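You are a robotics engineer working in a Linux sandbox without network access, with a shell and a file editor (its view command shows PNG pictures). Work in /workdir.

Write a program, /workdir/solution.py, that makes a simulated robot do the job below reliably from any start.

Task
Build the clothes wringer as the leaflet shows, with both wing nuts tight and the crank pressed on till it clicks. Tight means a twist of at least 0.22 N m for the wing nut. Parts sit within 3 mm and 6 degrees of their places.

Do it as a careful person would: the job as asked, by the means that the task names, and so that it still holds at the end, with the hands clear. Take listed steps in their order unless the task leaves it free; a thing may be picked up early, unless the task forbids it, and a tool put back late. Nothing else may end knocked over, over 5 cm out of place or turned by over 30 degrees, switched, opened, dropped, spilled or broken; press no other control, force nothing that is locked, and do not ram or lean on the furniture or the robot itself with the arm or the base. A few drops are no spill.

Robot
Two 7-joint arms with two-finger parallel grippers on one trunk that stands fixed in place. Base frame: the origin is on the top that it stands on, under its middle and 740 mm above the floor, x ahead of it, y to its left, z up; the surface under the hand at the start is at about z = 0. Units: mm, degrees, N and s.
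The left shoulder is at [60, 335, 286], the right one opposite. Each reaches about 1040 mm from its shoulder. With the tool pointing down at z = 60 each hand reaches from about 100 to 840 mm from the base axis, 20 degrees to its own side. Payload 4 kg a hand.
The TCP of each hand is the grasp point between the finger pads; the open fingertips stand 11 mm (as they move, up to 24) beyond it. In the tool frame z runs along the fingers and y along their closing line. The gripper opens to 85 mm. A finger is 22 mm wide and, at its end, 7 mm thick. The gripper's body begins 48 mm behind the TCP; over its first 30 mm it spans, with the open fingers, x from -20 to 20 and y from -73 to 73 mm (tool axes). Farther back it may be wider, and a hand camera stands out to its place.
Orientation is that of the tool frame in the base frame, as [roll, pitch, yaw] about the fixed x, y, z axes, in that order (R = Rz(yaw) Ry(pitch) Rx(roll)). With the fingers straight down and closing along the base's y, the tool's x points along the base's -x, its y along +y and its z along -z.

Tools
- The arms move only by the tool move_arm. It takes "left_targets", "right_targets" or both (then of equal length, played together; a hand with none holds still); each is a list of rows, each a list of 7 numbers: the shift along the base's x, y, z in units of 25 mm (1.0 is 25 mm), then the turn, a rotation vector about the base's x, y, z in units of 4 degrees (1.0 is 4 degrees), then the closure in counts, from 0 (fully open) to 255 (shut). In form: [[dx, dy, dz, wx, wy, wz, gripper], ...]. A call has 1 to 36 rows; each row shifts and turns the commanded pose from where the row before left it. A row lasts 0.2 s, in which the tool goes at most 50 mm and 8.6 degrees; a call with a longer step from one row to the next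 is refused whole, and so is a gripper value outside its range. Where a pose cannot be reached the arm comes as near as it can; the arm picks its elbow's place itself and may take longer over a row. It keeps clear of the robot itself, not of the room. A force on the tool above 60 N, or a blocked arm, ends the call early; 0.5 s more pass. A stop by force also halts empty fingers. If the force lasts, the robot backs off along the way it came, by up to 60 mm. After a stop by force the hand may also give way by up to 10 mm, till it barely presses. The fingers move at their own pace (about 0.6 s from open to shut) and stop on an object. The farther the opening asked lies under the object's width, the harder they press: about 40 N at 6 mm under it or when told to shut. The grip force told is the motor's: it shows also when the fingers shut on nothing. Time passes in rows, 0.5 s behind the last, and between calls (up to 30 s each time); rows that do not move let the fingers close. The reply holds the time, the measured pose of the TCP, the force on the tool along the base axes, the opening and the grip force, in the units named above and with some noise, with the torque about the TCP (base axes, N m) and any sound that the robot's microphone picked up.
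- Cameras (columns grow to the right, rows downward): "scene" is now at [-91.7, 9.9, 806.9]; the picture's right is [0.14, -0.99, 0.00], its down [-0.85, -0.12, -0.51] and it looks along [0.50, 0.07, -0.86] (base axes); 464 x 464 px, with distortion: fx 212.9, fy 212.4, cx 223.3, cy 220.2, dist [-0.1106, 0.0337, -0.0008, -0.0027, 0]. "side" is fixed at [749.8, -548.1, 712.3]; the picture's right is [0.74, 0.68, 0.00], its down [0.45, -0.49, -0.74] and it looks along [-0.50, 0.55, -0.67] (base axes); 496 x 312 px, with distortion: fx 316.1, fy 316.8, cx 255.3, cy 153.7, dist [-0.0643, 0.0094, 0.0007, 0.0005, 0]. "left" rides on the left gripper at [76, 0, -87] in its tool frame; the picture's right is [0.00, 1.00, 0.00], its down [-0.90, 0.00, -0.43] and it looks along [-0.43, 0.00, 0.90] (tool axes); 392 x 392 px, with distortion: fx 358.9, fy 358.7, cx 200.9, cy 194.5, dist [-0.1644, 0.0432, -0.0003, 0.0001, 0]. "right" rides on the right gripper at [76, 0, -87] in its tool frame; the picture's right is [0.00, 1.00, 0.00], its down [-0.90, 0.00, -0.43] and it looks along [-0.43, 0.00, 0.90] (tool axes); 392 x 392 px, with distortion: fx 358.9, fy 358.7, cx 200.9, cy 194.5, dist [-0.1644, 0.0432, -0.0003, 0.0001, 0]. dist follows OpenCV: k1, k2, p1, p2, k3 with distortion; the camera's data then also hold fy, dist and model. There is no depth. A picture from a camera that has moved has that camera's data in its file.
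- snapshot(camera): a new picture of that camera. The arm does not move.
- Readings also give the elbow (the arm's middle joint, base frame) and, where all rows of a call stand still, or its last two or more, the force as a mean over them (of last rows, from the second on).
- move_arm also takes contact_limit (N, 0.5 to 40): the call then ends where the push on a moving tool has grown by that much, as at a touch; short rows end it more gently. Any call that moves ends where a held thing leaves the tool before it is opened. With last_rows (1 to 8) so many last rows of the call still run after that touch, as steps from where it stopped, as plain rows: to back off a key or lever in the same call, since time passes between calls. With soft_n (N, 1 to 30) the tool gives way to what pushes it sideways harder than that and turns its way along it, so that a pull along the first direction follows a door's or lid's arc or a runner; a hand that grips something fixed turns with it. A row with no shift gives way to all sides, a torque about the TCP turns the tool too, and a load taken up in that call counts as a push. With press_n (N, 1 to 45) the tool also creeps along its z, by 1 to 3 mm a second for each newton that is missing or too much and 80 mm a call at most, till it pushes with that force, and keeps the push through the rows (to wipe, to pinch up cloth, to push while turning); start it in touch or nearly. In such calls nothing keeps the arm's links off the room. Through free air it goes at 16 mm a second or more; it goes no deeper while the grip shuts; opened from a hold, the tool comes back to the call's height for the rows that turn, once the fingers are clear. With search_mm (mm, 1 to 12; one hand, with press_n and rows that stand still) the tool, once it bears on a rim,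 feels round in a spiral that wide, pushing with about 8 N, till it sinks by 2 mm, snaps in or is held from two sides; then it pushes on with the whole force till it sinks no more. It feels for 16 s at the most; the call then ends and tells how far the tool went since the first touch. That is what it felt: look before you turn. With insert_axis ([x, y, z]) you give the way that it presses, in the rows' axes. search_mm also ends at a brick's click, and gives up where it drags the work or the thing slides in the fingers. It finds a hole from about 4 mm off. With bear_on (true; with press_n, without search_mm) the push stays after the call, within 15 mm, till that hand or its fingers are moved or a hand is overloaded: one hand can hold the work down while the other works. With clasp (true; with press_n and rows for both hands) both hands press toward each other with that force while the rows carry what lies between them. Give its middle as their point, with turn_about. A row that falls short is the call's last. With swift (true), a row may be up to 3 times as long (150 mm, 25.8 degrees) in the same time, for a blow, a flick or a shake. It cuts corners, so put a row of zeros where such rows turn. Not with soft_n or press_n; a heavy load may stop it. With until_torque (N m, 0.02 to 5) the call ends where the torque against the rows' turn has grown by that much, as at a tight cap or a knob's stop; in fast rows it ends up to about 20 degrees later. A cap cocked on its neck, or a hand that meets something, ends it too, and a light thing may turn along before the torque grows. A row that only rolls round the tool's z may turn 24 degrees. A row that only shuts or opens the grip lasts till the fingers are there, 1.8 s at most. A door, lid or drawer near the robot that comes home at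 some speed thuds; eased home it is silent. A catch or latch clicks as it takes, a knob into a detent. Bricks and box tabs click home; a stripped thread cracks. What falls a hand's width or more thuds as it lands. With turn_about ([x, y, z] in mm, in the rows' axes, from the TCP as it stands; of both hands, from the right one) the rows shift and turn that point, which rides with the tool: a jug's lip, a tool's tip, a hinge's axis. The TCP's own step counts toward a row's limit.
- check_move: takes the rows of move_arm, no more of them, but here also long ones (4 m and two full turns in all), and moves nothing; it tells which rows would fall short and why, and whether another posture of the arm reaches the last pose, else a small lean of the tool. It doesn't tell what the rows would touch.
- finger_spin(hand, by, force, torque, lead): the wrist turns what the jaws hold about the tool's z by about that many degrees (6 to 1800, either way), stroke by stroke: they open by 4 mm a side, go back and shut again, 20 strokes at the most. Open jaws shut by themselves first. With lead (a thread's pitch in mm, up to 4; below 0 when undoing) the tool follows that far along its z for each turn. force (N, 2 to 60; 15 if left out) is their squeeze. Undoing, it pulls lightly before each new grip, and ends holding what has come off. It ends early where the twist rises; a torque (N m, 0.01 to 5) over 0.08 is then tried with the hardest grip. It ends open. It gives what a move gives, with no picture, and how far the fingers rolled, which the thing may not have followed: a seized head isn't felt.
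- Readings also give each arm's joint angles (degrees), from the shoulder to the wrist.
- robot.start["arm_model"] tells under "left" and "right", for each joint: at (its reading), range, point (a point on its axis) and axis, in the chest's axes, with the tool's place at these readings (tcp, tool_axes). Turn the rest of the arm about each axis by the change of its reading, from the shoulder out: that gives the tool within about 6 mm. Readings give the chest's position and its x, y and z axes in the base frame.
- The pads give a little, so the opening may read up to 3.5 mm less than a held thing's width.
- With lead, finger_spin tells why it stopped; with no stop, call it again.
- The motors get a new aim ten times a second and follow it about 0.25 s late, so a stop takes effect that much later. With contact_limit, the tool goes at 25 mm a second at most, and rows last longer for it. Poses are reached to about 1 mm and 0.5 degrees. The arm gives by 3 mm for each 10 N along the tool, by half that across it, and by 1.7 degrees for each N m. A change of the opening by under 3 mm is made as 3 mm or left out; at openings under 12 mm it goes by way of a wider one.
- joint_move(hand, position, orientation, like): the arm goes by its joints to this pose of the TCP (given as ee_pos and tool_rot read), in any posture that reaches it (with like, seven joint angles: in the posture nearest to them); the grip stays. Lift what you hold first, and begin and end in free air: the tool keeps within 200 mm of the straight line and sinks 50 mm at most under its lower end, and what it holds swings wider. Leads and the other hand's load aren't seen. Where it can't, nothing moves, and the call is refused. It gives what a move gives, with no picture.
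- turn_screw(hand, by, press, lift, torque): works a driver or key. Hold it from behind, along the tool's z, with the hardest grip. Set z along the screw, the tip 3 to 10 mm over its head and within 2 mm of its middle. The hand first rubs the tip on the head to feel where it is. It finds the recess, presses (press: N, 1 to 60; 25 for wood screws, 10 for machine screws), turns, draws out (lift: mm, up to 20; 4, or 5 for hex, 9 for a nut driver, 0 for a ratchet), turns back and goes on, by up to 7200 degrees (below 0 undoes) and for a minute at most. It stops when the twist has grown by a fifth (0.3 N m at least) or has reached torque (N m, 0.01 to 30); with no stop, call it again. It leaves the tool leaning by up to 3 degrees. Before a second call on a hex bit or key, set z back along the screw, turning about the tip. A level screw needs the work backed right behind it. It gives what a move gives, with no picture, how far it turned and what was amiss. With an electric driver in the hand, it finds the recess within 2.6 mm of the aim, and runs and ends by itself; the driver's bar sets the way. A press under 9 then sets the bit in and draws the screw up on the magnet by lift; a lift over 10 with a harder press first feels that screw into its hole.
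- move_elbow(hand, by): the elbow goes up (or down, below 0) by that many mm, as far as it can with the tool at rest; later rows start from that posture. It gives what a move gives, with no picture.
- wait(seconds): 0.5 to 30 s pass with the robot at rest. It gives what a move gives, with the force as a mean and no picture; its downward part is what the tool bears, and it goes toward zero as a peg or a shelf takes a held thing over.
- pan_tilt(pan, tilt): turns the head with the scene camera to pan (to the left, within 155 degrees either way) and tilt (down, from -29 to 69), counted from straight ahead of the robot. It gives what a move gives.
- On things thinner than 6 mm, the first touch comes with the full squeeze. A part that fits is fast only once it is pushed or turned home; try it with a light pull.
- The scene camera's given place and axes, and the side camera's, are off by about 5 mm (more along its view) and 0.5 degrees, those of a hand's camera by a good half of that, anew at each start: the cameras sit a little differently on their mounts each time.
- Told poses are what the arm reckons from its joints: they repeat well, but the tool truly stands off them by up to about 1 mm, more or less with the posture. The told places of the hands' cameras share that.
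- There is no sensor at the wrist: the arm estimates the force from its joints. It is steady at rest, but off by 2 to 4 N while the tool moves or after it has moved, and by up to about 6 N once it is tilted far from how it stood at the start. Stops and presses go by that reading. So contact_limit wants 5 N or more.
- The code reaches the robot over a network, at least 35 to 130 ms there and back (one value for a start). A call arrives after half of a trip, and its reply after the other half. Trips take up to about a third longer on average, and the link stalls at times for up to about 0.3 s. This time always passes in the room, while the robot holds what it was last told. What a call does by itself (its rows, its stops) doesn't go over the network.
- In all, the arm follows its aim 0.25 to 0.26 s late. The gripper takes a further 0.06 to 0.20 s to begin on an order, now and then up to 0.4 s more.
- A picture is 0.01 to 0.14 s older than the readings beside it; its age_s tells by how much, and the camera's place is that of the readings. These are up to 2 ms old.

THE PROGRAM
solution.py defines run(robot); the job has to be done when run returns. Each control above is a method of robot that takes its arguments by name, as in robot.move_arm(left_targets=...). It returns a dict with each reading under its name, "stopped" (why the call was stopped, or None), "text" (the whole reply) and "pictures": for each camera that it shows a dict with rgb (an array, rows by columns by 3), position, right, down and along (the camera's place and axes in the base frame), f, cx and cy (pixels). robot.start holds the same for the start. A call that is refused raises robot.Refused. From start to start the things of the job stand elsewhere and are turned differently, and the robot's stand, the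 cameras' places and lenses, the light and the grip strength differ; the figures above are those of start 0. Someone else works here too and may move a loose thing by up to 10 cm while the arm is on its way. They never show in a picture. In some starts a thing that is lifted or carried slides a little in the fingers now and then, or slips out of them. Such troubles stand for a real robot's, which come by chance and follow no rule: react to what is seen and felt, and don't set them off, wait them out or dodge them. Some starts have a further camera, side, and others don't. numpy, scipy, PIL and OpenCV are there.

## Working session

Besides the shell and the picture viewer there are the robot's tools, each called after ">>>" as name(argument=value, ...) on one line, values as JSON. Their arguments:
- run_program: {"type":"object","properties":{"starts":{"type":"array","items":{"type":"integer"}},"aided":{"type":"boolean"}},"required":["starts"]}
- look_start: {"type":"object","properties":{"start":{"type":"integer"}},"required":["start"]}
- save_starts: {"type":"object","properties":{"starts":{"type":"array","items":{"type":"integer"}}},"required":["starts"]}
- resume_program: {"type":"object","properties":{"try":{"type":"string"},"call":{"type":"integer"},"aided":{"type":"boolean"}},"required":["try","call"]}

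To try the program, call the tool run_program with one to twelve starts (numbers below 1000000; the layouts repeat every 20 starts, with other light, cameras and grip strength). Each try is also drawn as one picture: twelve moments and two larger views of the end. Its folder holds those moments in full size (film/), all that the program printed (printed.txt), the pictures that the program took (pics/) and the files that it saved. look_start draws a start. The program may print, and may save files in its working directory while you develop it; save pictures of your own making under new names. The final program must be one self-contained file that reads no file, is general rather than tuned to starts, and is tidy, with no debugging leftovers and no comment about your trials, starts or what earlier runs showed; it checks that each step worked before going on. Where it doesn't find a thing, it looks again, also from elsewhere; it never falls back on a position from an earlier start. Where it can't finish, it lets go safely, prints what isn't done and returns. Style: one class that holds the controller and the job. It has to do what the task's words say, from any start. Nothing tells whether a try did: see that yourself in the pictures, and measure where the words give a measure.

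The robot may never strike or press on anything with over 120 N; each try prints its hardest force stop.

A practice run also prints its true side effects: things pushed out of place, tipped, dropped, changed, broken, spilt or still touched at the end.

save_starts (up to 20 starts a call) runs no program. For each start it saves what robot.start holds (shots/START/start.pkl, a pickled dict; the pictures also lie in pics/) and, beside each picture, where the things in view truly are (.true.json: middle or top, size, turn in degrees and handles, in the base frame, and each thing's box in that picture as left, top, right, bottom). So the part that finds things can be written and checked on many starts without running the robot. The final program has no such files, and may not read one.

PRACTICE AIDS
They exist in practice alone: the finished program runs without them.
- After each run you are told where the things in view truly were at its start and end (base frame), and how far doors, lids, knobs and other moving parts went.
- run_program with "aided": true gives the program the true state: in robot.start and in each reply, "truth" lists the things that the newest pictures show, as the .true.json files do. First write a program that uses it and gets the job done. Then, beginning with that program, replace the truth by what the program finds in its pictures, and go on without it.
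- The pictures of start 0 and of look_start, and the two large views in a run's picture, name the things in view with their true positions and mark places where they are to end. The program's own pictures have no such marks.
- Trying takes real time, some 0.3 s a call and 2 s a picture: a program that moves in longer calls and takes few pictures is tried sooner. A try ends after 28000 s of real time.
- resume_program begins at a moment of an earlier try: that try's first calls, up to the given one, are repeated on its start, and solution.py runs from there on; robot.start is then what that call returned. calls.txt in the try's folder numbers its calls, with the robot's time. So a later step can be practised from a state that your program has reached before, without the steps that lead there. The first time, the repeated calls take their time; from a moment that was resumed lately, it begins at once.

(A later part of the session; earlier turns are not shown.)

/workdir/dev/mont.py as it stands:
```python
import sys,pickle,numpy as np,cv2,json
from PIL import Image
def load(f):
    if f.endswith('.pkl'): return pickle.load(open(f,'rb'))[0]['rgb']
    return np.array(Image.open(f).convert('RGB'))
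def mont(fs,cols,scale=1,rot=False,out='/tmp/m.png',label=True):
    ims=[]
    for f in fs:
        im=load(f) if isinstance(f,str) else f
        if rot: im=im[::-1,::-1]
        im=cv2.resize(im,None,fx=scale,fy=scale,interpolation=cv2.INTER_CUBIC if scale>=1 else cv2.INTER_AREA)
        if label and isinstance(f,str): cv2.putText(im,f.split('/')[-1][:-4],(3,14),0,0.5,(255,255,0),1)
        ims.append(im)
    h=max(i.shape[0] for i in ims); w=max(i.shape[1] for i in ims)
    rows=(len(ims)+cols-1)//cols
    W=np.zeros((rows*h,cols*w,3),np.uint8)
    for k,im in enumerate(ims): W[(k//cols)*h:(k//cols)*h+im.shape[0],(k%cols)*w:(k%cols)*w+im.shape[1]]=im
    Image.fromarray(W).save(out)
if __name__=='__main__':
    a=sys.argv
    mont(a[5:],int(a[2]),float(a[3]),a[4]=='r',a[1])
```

>>> run_program(starts=[0], aided=true)

```text
start 0: the program ran to its end; ended at 81 s after 69 calls; force stops 0; side effects: none; picture: runs/004_start0/film.png
truly, at the start (base frame, mm): wringer frame middle [385.0, 101.0, 101.0], turned -4.0 degrees; drip pan middle [280.0, 293.0, 15.0], turned 0.0 degrees; bearing block middle [187.0, -205.0, 15.0], turned -90.0 degrees; pressure block middle [311.0, -205.0, 18.0], turned -90.0 degrees; bearing block middle [249.0, -205.0, 15.0], turned -90.0 degrees; pressure block middle [358.0, -180.0, 18.0], turned 85.0 degrees; crank roller middle [280.0, 441.0, 24.0], turned -90.0 degrees; top roller middle [265.0, 371.0, 24.0], turned -90.0 degrees; leaf spring middle [280.0, -269.0, 13.0], turned 0.0 degrees; top bar middle [280.0, -351.0, 12.0], turned 0.0 degrees; wing nut middle [177.0, 160.0, 16.0], turned 0.0 degrees; wing nut middle [177.0, 88.0, 16.0], turned 0.0 degrees; wringer crank middle [178.0, -9.0,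 17.0], turned 0.0 degrees; wringer leaflet middle [535.0, -220.0, 133.0], turned -90.0 degrees; wringer tray middle [280.0, -285.0, 7.0], turned -90.0 degrees; roller tray middle [280.0, 365.0, 7.0], turned -90.0 degrees
truly, at the end (base frame, mm): wringer frame middle [385.0, 101.0, 101.0], turned -4.0 degrees; drip pan middle [280.0, 293.0, 15.0], turned 0.0 degrees; bearing block middle [187.0, -205.0, 15.0], turned -90.0 degrees; pressure block middle [311.0, -205.0, 18.0], turned -90.0 degrees; bearing block middle [249.0, -205.0, 15.0], turned -90.0 degrees; pressure block middle [358.0, -180.0, 18.0], turned 85.0 degrees; crank roller middle [280.0, 441.0, 24.0], turned -90.0 degrees; top roller middle [265.0, 371.0, 24.0], turned -90.0 degrees; leaf spring middle [280.0, -269.0, 13.0], turned 0.0 degrees; top bar middle [280.0, -351.0, 12.0], turned 0.0 degrees; wing nut middle [177.0, 160.0, 16.0], turned 0.0 degrees; wing nut middle [177.0, 88.0, 16.0], turned 0.0 degrees; wringer crank middle [178.0, -9.0, 17.0], turned 0.0 degrees; crank tray middle [177.0, 60.0, 8.0], turned -90.0 degrees; roller tray middle [280.0, 365.0, 7.0], turned -90.0 degrees; wringer tray middle [280.0, -285.0, 7.0], turned -90.0 degrees
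0.  300.] err [ 0.   0.4 -0.1] ang 0.5 F [-1.8, -0.3, 0.1] J [-23.6, 43.9, -118.0, 111.4, 37.4, 91.9, 78.9]
right to [ 300. -300.  350.] err [ 0.1 -0.7  0.4] ang 0.1 F [0.2, -1.1, -0.4] J [-54.9, 48.2, -129.5, 105.8, 36.7, 105.9, 105.4]
left to [303.5 370.  243.7] err [-0.4  0.2 -0. ] ang 0.37 F [0.6, -0.4, -1.7] J [-55.4, 31.3, -72.3, 106.5, 21.9, 87.9, 154.0]
left to [409.4 441.   73.8] err [-0.5  0.  -0.3] ang 0.14 F [1.2, 0.3, 0.1] J [-44.4, 56.3, -54.5, 96.4, 41.9, 77.9, 154.6]
left to [387.8 453.3  80.5] err [ 7.3 -5.7 -1.4] ang 31.78 F [1.1, 0.3, 0.3] J [-60.8, 101.1, -120.9, 115.0, 79.1, 117.4, 175.4]
left to [177.8 422.2 107.8] err [42.   5.1 -5.7] ang 5.39 F [0.8, 1.3, -0.4] J [-72.7, 90.6, -131.1, 145.5, 54.3, 107.9, 174.7]
left to [275.2 320.  124.8] err [-0.4 -0.4  0.3] ang 0.7 F [0.5, 1.5, -0.4] J [-49.7, 77.6, -120.4, 140.4, 59.0, 94.0, 163.5]
left to [307.3 293.  124.8] err [1.7 1.1 0.4] ang 0.11 F [0.8, -0.6, -0.5] J [-41.1, 66.1, -89.1, 115.6, 46.1, 87.0, 110.4]
left to [206.8 160.   55.8] err [-0.7 -0.3 -0.4] ang 0.11 F [2.2, 0.2, 0.0] J [-14.2, 67.9, -79.2, 128.8, 53.5, 62.0, 80.3]
left to [176.1 165.3  65.4] err [15.9 -2.8 -4.4] ang 44.45 F [0.4, -0.2, -0.9] J [-9.8, 60.4, -86.3, 145.0, 72.3, 56.1, 90.9]
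left to [182.4  82.6  65.1] err [-0.3 -0.3  0.2] ang 0.28 F [0.4, 0.8, -0.6] J [15.5, 54.4, -79.9, 138.6, 75.8, 58.8, 76.8]
left to [200. 200. 330.] err [ 0.3  0.  -0.6] ang 0.22 F [-0.2, 1.4, -0.1] J [-37.5, 40.4, -133.2, 114.7, 28.6, 94.9, 79.2]
left to [406.7 101.  369.7] err [-0.6  0.   0.1] ang 0.26 F [2.0, 0.3, -0.5] J [-3.2, 48.5, -81.7, 58.5, 28.2, 116.1, 114.9]
left to [320.4 107.  239.8] err [ 0.7 -0.3  0.7] ang 0.26 F [1.2, 0.4, 1.6] J [-12.6, 49.9, -82.3, 93.0, 27.0, 88.8, 107.0]
left to [508.4  95.  239.8] err [-0.3  1.  -0.3] ang 0.1 F [1.0, -0.4, -0.7] J [0.9, 61.9, -72.3, 50.8, 38.9, 110.1, 126.9]
left to [394.4  95.  279.3] err [ 0.5 -0.8  0.1] ang 0.22 F [-0.5, 0.1, 0.3] J [-15.1, 30.4, -85.3, 103.5, 46.3, 73.2, 98.3]
left to [245.  107.  253.3] err [ 0.1  0.7 -0.1] ang 0.1 F [-1.4, 0.9, -0.3] J [-22.6, 19.1, -103.2, 121.4, 36.6, 65.6, 82.8]
left to [291.  126.5 243.6] err [-0.4 -0.4  0.1] ang 0.36 F [0.7, -0.4, -1.4] J [-26.4, 66.1, -125.8, 123.3, 56.1, 84.9, 160.9]
left to [385.  261.9 305. ] err [-7.8 -9.7 -4.1] ang 0.58 F [0.4, -0.7, -0.3] J [-32.3, 80.6, -145.9, 107.1, 56.8, 117.4, 175.2]
left to [385.  136.3 198. ] err [-0.1  0.  -0.1] ang 0.34 F [0.5, 1.1, 0.9] J [-8.1, 72.3, -111.1, 104.4, 65.7, 110.5, 166.8]
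```

```bash
cd /workdir; R=runs/004_start0; python3 dev/mont.py /tmp/a.png 3 1.6 r $R/a[0-8].pkl; python3 dev/mont.py /tmp/b.png 3 1.6 r $R/a9.pkl $R/b?.pkl
```

```text
(no output)
```

View /tmp/a.png

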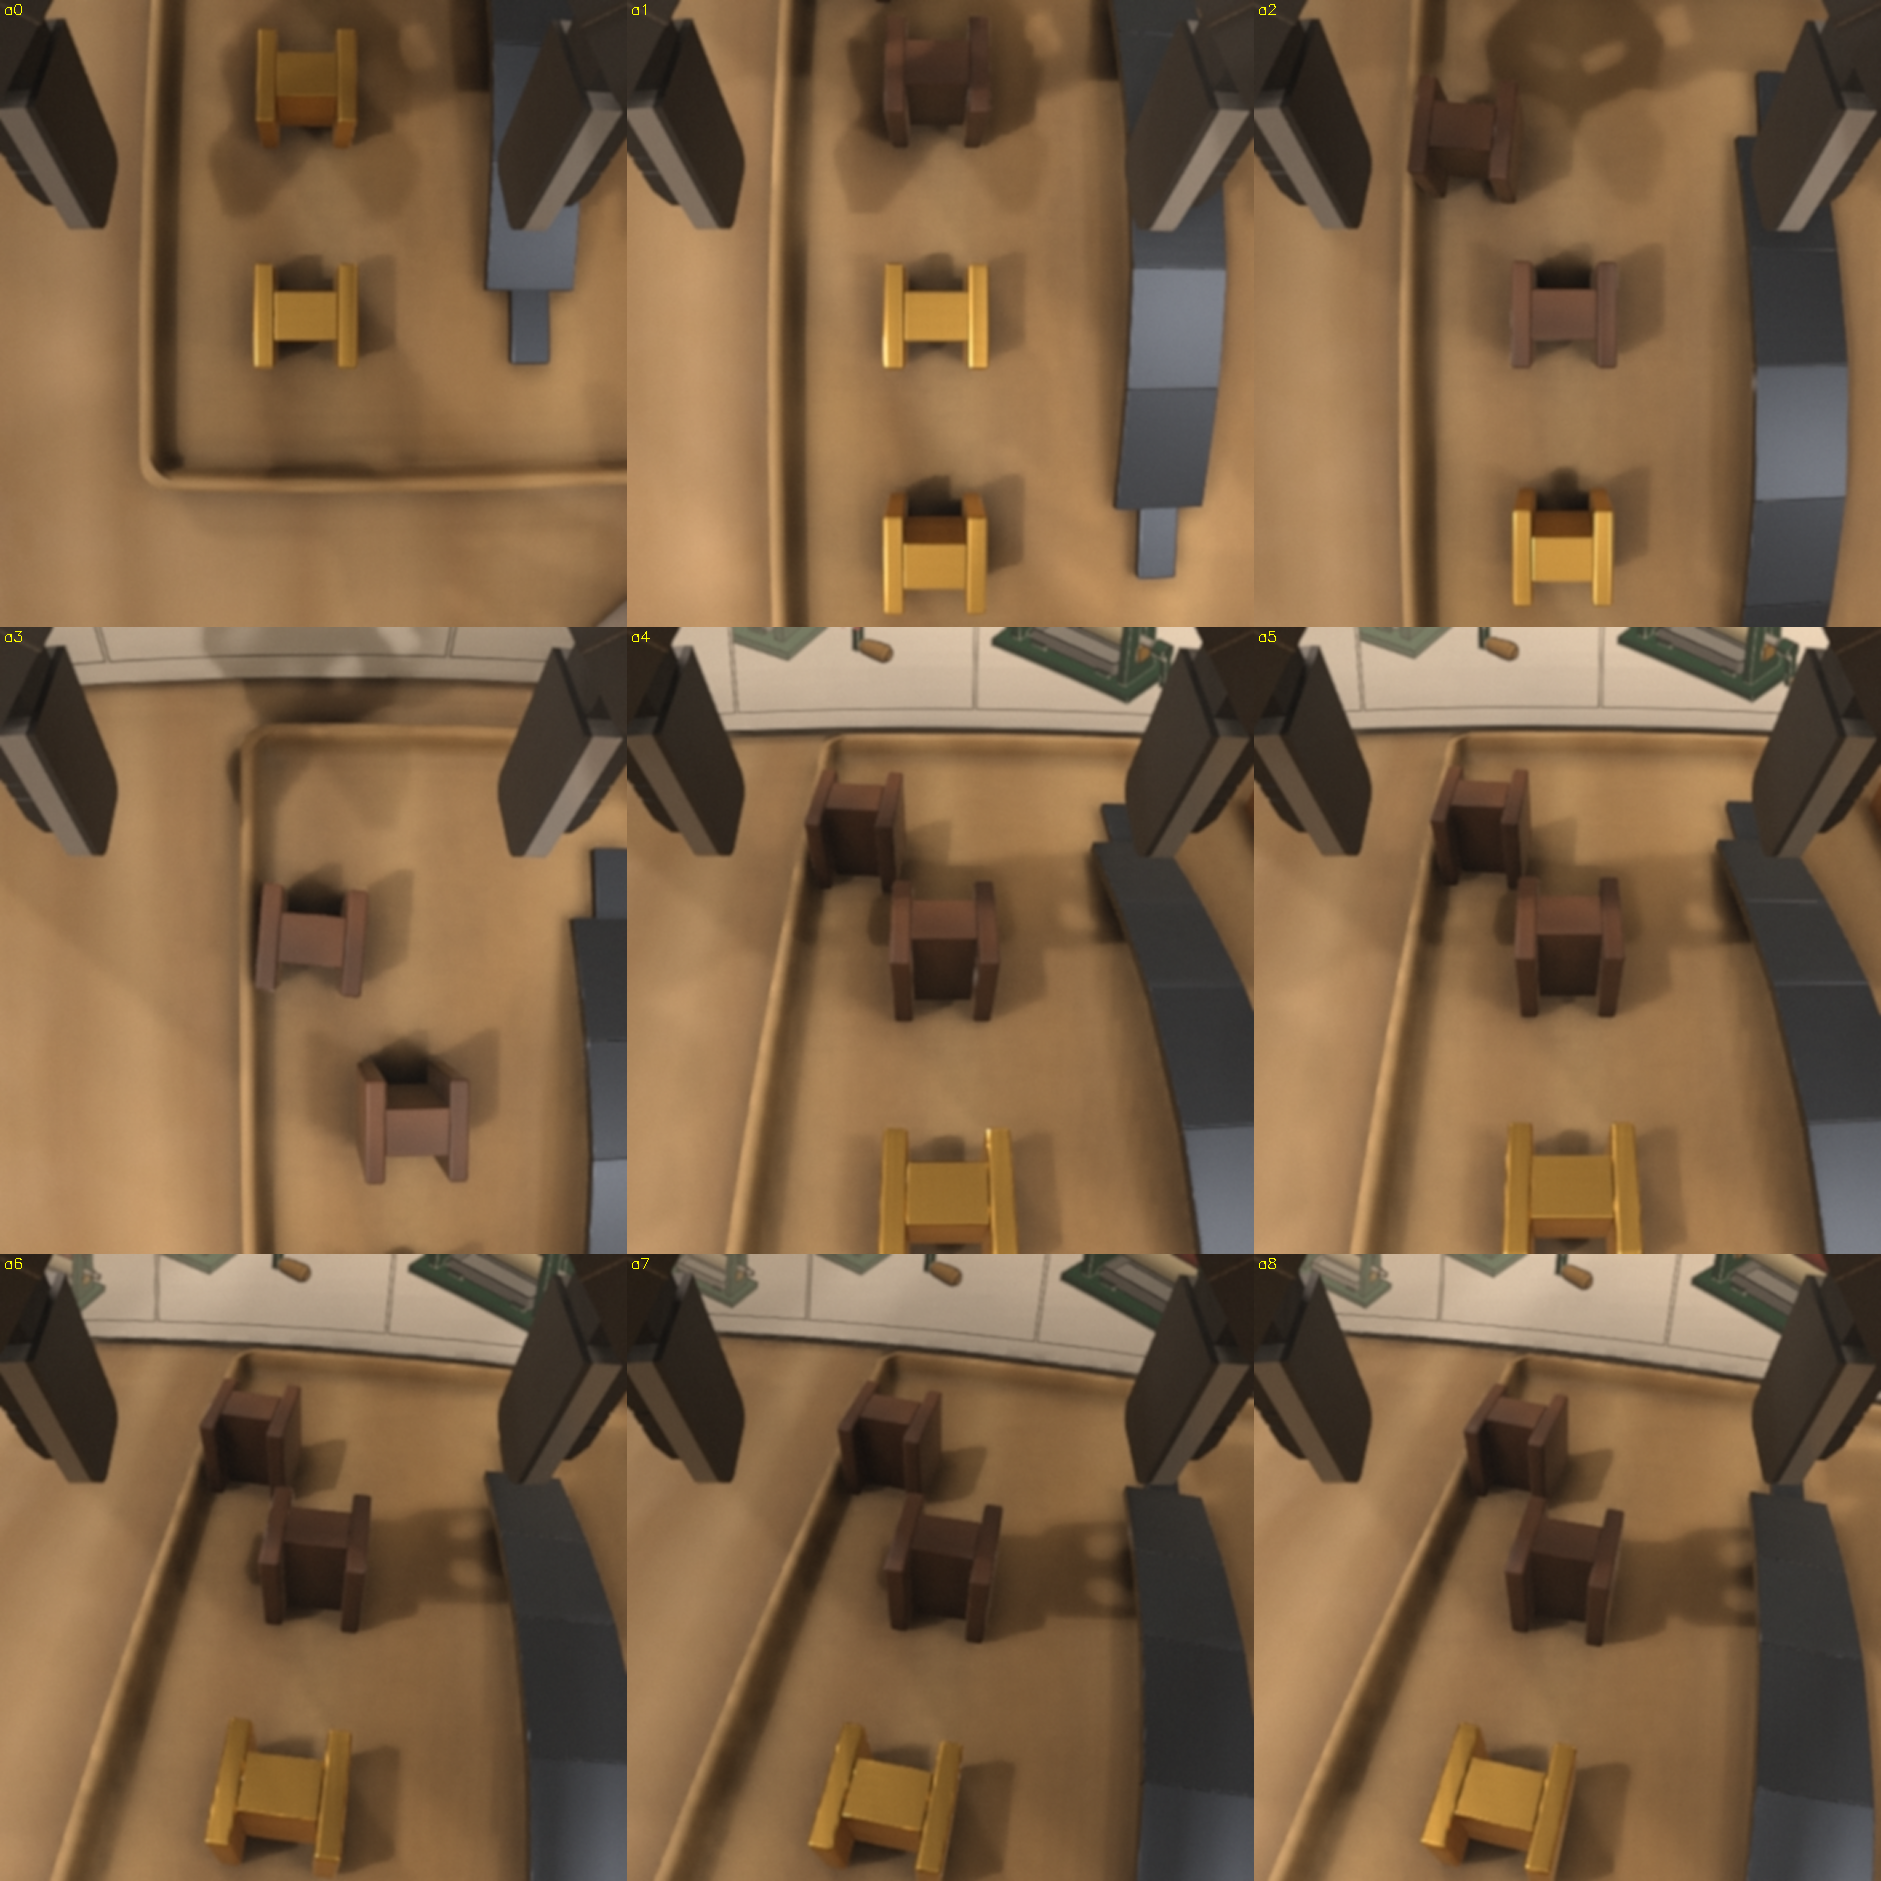

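View /tmp/b.png

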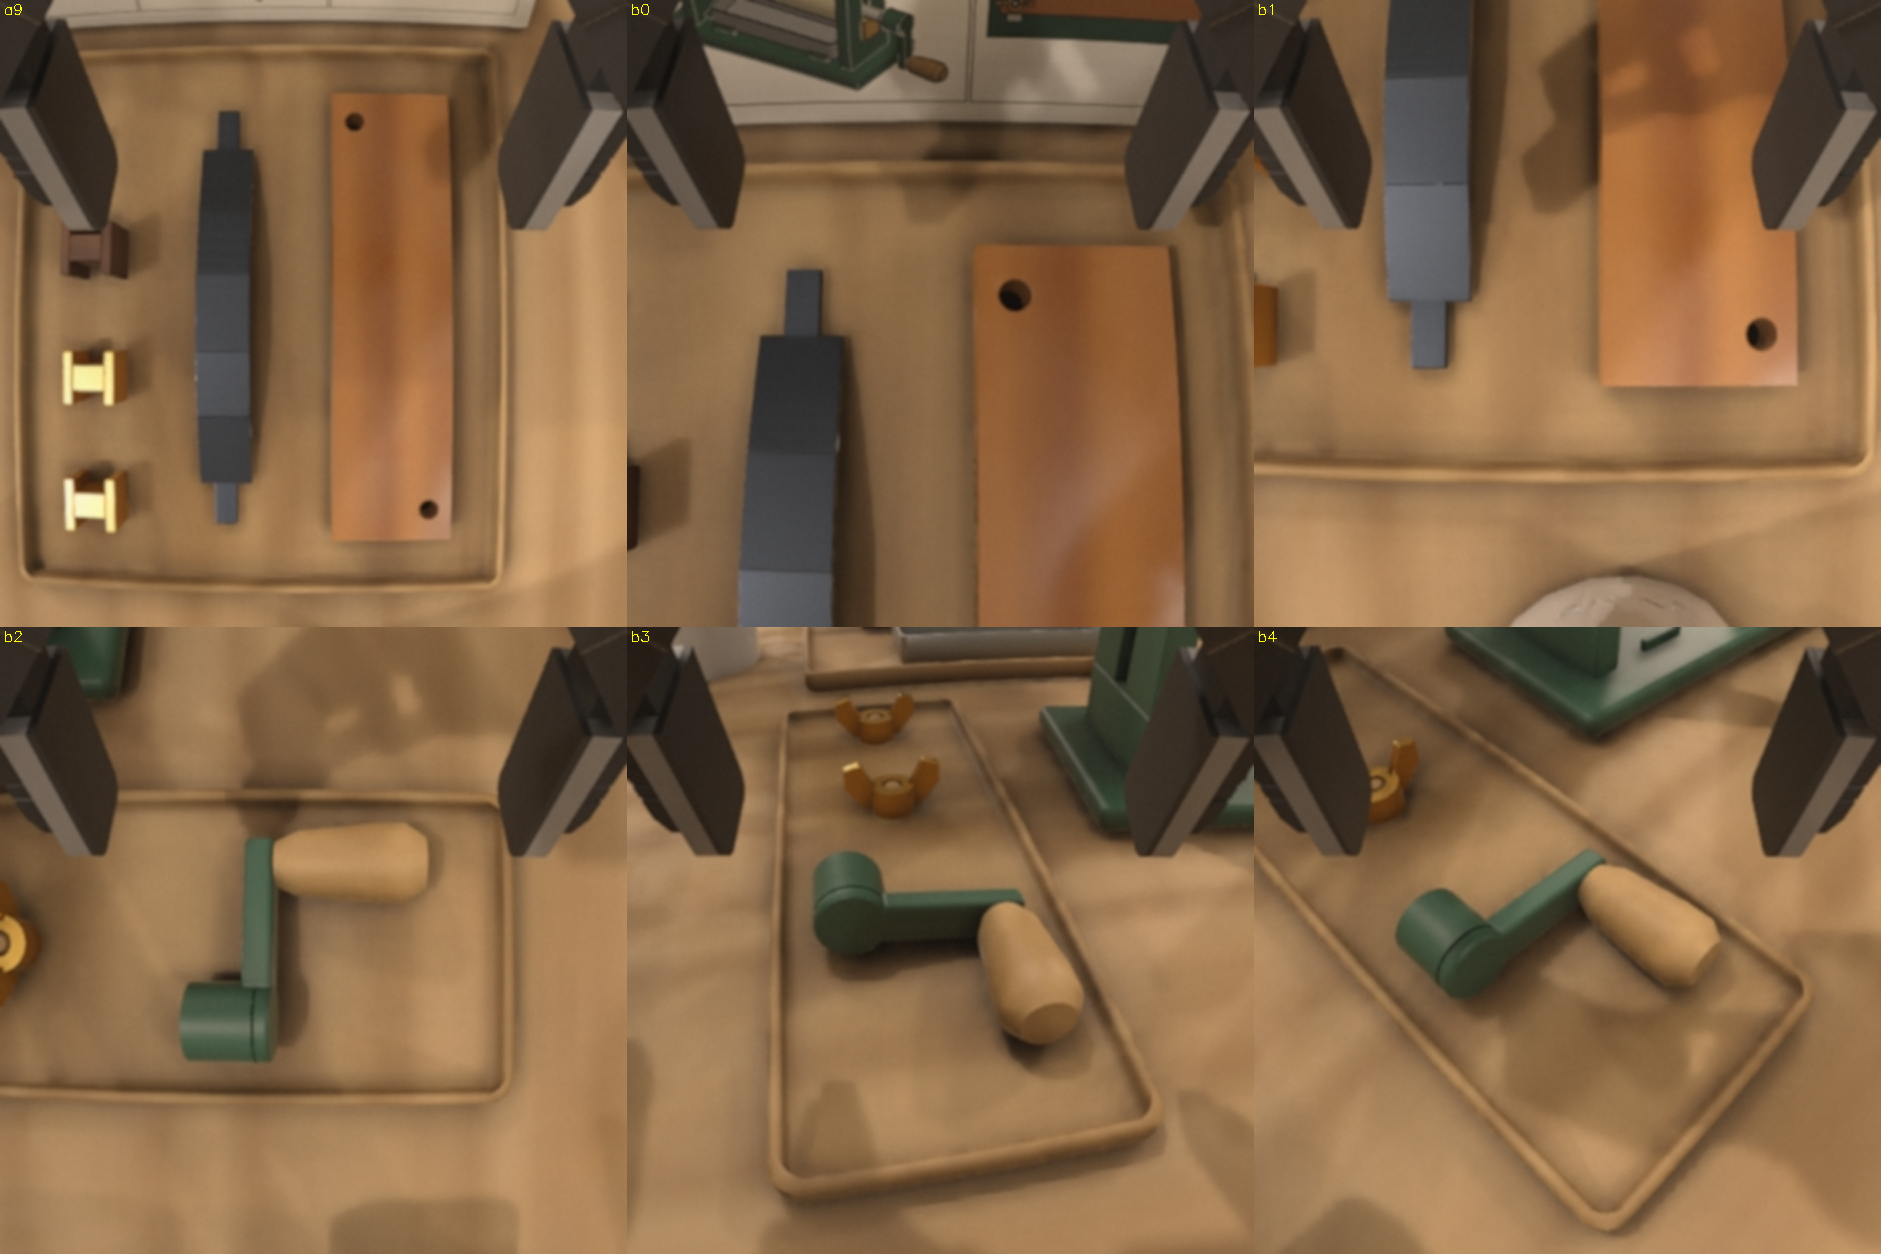

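```bash
cd /workdir; R=runs/004_start0; python3 dev/mont.py /tmp/a.png 3 1.6 r $R/c?.pkl; python3 dev/mont.py /tmp/b.png 3 1.6 r $R/d?.pkl; head -20 $R/printed.txt
```

```text
left to [350. 380. 340.] err [0.3 0.3 0.1] ang 0.22 F [1.1, 0.5, -0.7] J [-93.0, 14.6, -98.1, 100.9, 14.4, 81.3, 172.4]
right to [ 300. -200.  300.] err [-0.5  0.4 -0.1] ang 0.14 F [-1.2, -0.6, 0.4] J [7.8, -3.3, -19.1, 111.0, -1.1, 72.1, 153.3]
right to [ 216.8 -205.    54.8] err [ 0.3 -0.7  0.2] ang 0.22 F [-0.4, 0.9, -0.3] J [9.8, 34.1, -18.6, 131.9, -0.3, 36.8, 153.0]
right to [ 278.8 -205.    54.8] err [ 0.3 -0.1 -0.4] ang 0.17 F [-1.1, -0.1, -1.1] J [8.3, 37.0, -16.0, 121.5, 0.9, 44.5, 156.2]
right to [ 340.8 -205.    57.8] err [-0.2  0.   0.4] ang 0.17 F [-2.1, 0.5, -0.8] J [6.3, 40.3, -15.6, 110.3, 2.7, 52.8, 157.6]
right to [ 387.8 -180.    57.8] err [-0.6  0.4  0.1] ang 0.61 F [-1.4, 0.4, -1.3] J [8.8, 44.1, -14.1, 100.1, 1.2, 58.6, 157.9]
right to [ 309.9 -205.    67.7] err [ 5.8  1.9 -0.3] ang 2.7 F [-0.1, 1.4, -0.5] J [42.3, 21.9, 11.7, 144.8, 27.2, 4.1, 121.2]
right to [ 247.9 -205.    64.7] err [66.5  1.4  2.5] ang 2.81 F [-1.0, 0.5, 0.1] J [42.8, 21.9, 12.1, 145.0, 27.1, 4.0, 121.0]
right to [ 248.1 -210.3   64.4] err [61.4  7.2  2.8] ang 73.17 F [-0.1, 0.7, -0.1] J [-18.0, 58.9, -85.9, 144.9, 85.8, 68.1, 60.2]
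right to [ 310.1 -210.3   67.4] err [1.2 7.7 0.6] ang 69.29 F [0.0, -1.2, -0.5] J [-19.2, 58.7, -85.9, 144.8, 86.1, 67.1, 65.2]
right to [ 269.2 -330.   119. ] err [ 42.3 125.8 -49.4] ang 67.97 F [-0.1, -1.2, -0.6] J [-20.3, 58.0, -85.9, 144.9, 85.9, 65.9, 67.5]
right to [ 305.2 -310.   182.7] err [-0.3 -0.4  0.2] ang 0.29 F [-0.8, 0.3, -0.2] J [-45.3, 63.3, -97.4, 112.2, 40.6, 95.1, 111.9]
right to [ 390.5 -310.    76.3] err [ 0.  -0.5 -1.1] ang 0.1 F [-1.8, -0.2, -1.3] J [-40.6, 72.8, -86.5, 109.9, 60.5, 87.2, 113.8]
right to [ 219.1 -310.    72.8] err [-0.1 -0.1  0.9] ang 0.26 F [-0.3, 0.7, -0.5] J [-44.5, 71.2, -88.8, 134.6, 53.4, 78.1, 97.1]
right to [207.1  -9.   76.8] err [-0.5  0.5 -0.2] ang 0.26 F [-1.7, 1.0, -0.3] J [7.7, 70.2, -80.8, 109.2, 50.5, 67.6, 74.4]
right to [174.6 -28.2  80.6] err [ 0.2  0.1 -0.1] ang 0.23 F [-0.7, -0.5, 0.7] J [13.7, 62.5, -89.6, 144.1, 94.1, 64.0, 96.9]
right to [176.3 -10.7  83.5] err [-0.6  0.  -0.4] ang 0.25 F [-0.9, 0.3, 0.1] J [22.9, 59.6, -83.9, 126.7, 72.6, 68.7, 79.5]
right to [ 250. -150.  300.] err [ 0.   0.4 -0.1] ang 0.5 F [-1.8, -0.3, 0.1] J [-23.6, 43.9, -118.0, 111.4, 37.4, 91.9, 78.9]
right to [ 300. -300.  350.] err [ 0.1 -0.7  0.4] ang 0.1 F [0.2, -1.1, -0.4] J [-54.9, 48.2, -129.5, 105.8, 36.7, 105.9, 105.4]
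left to [303.5 370.  243.7] err [-0.4  0.2 -0. ] ang 0.37 F [0.6, -0.4, -1.7] J [-55.4, 31.3, -72.3, 106.5, 21.9, 87.9, 154.0]
```

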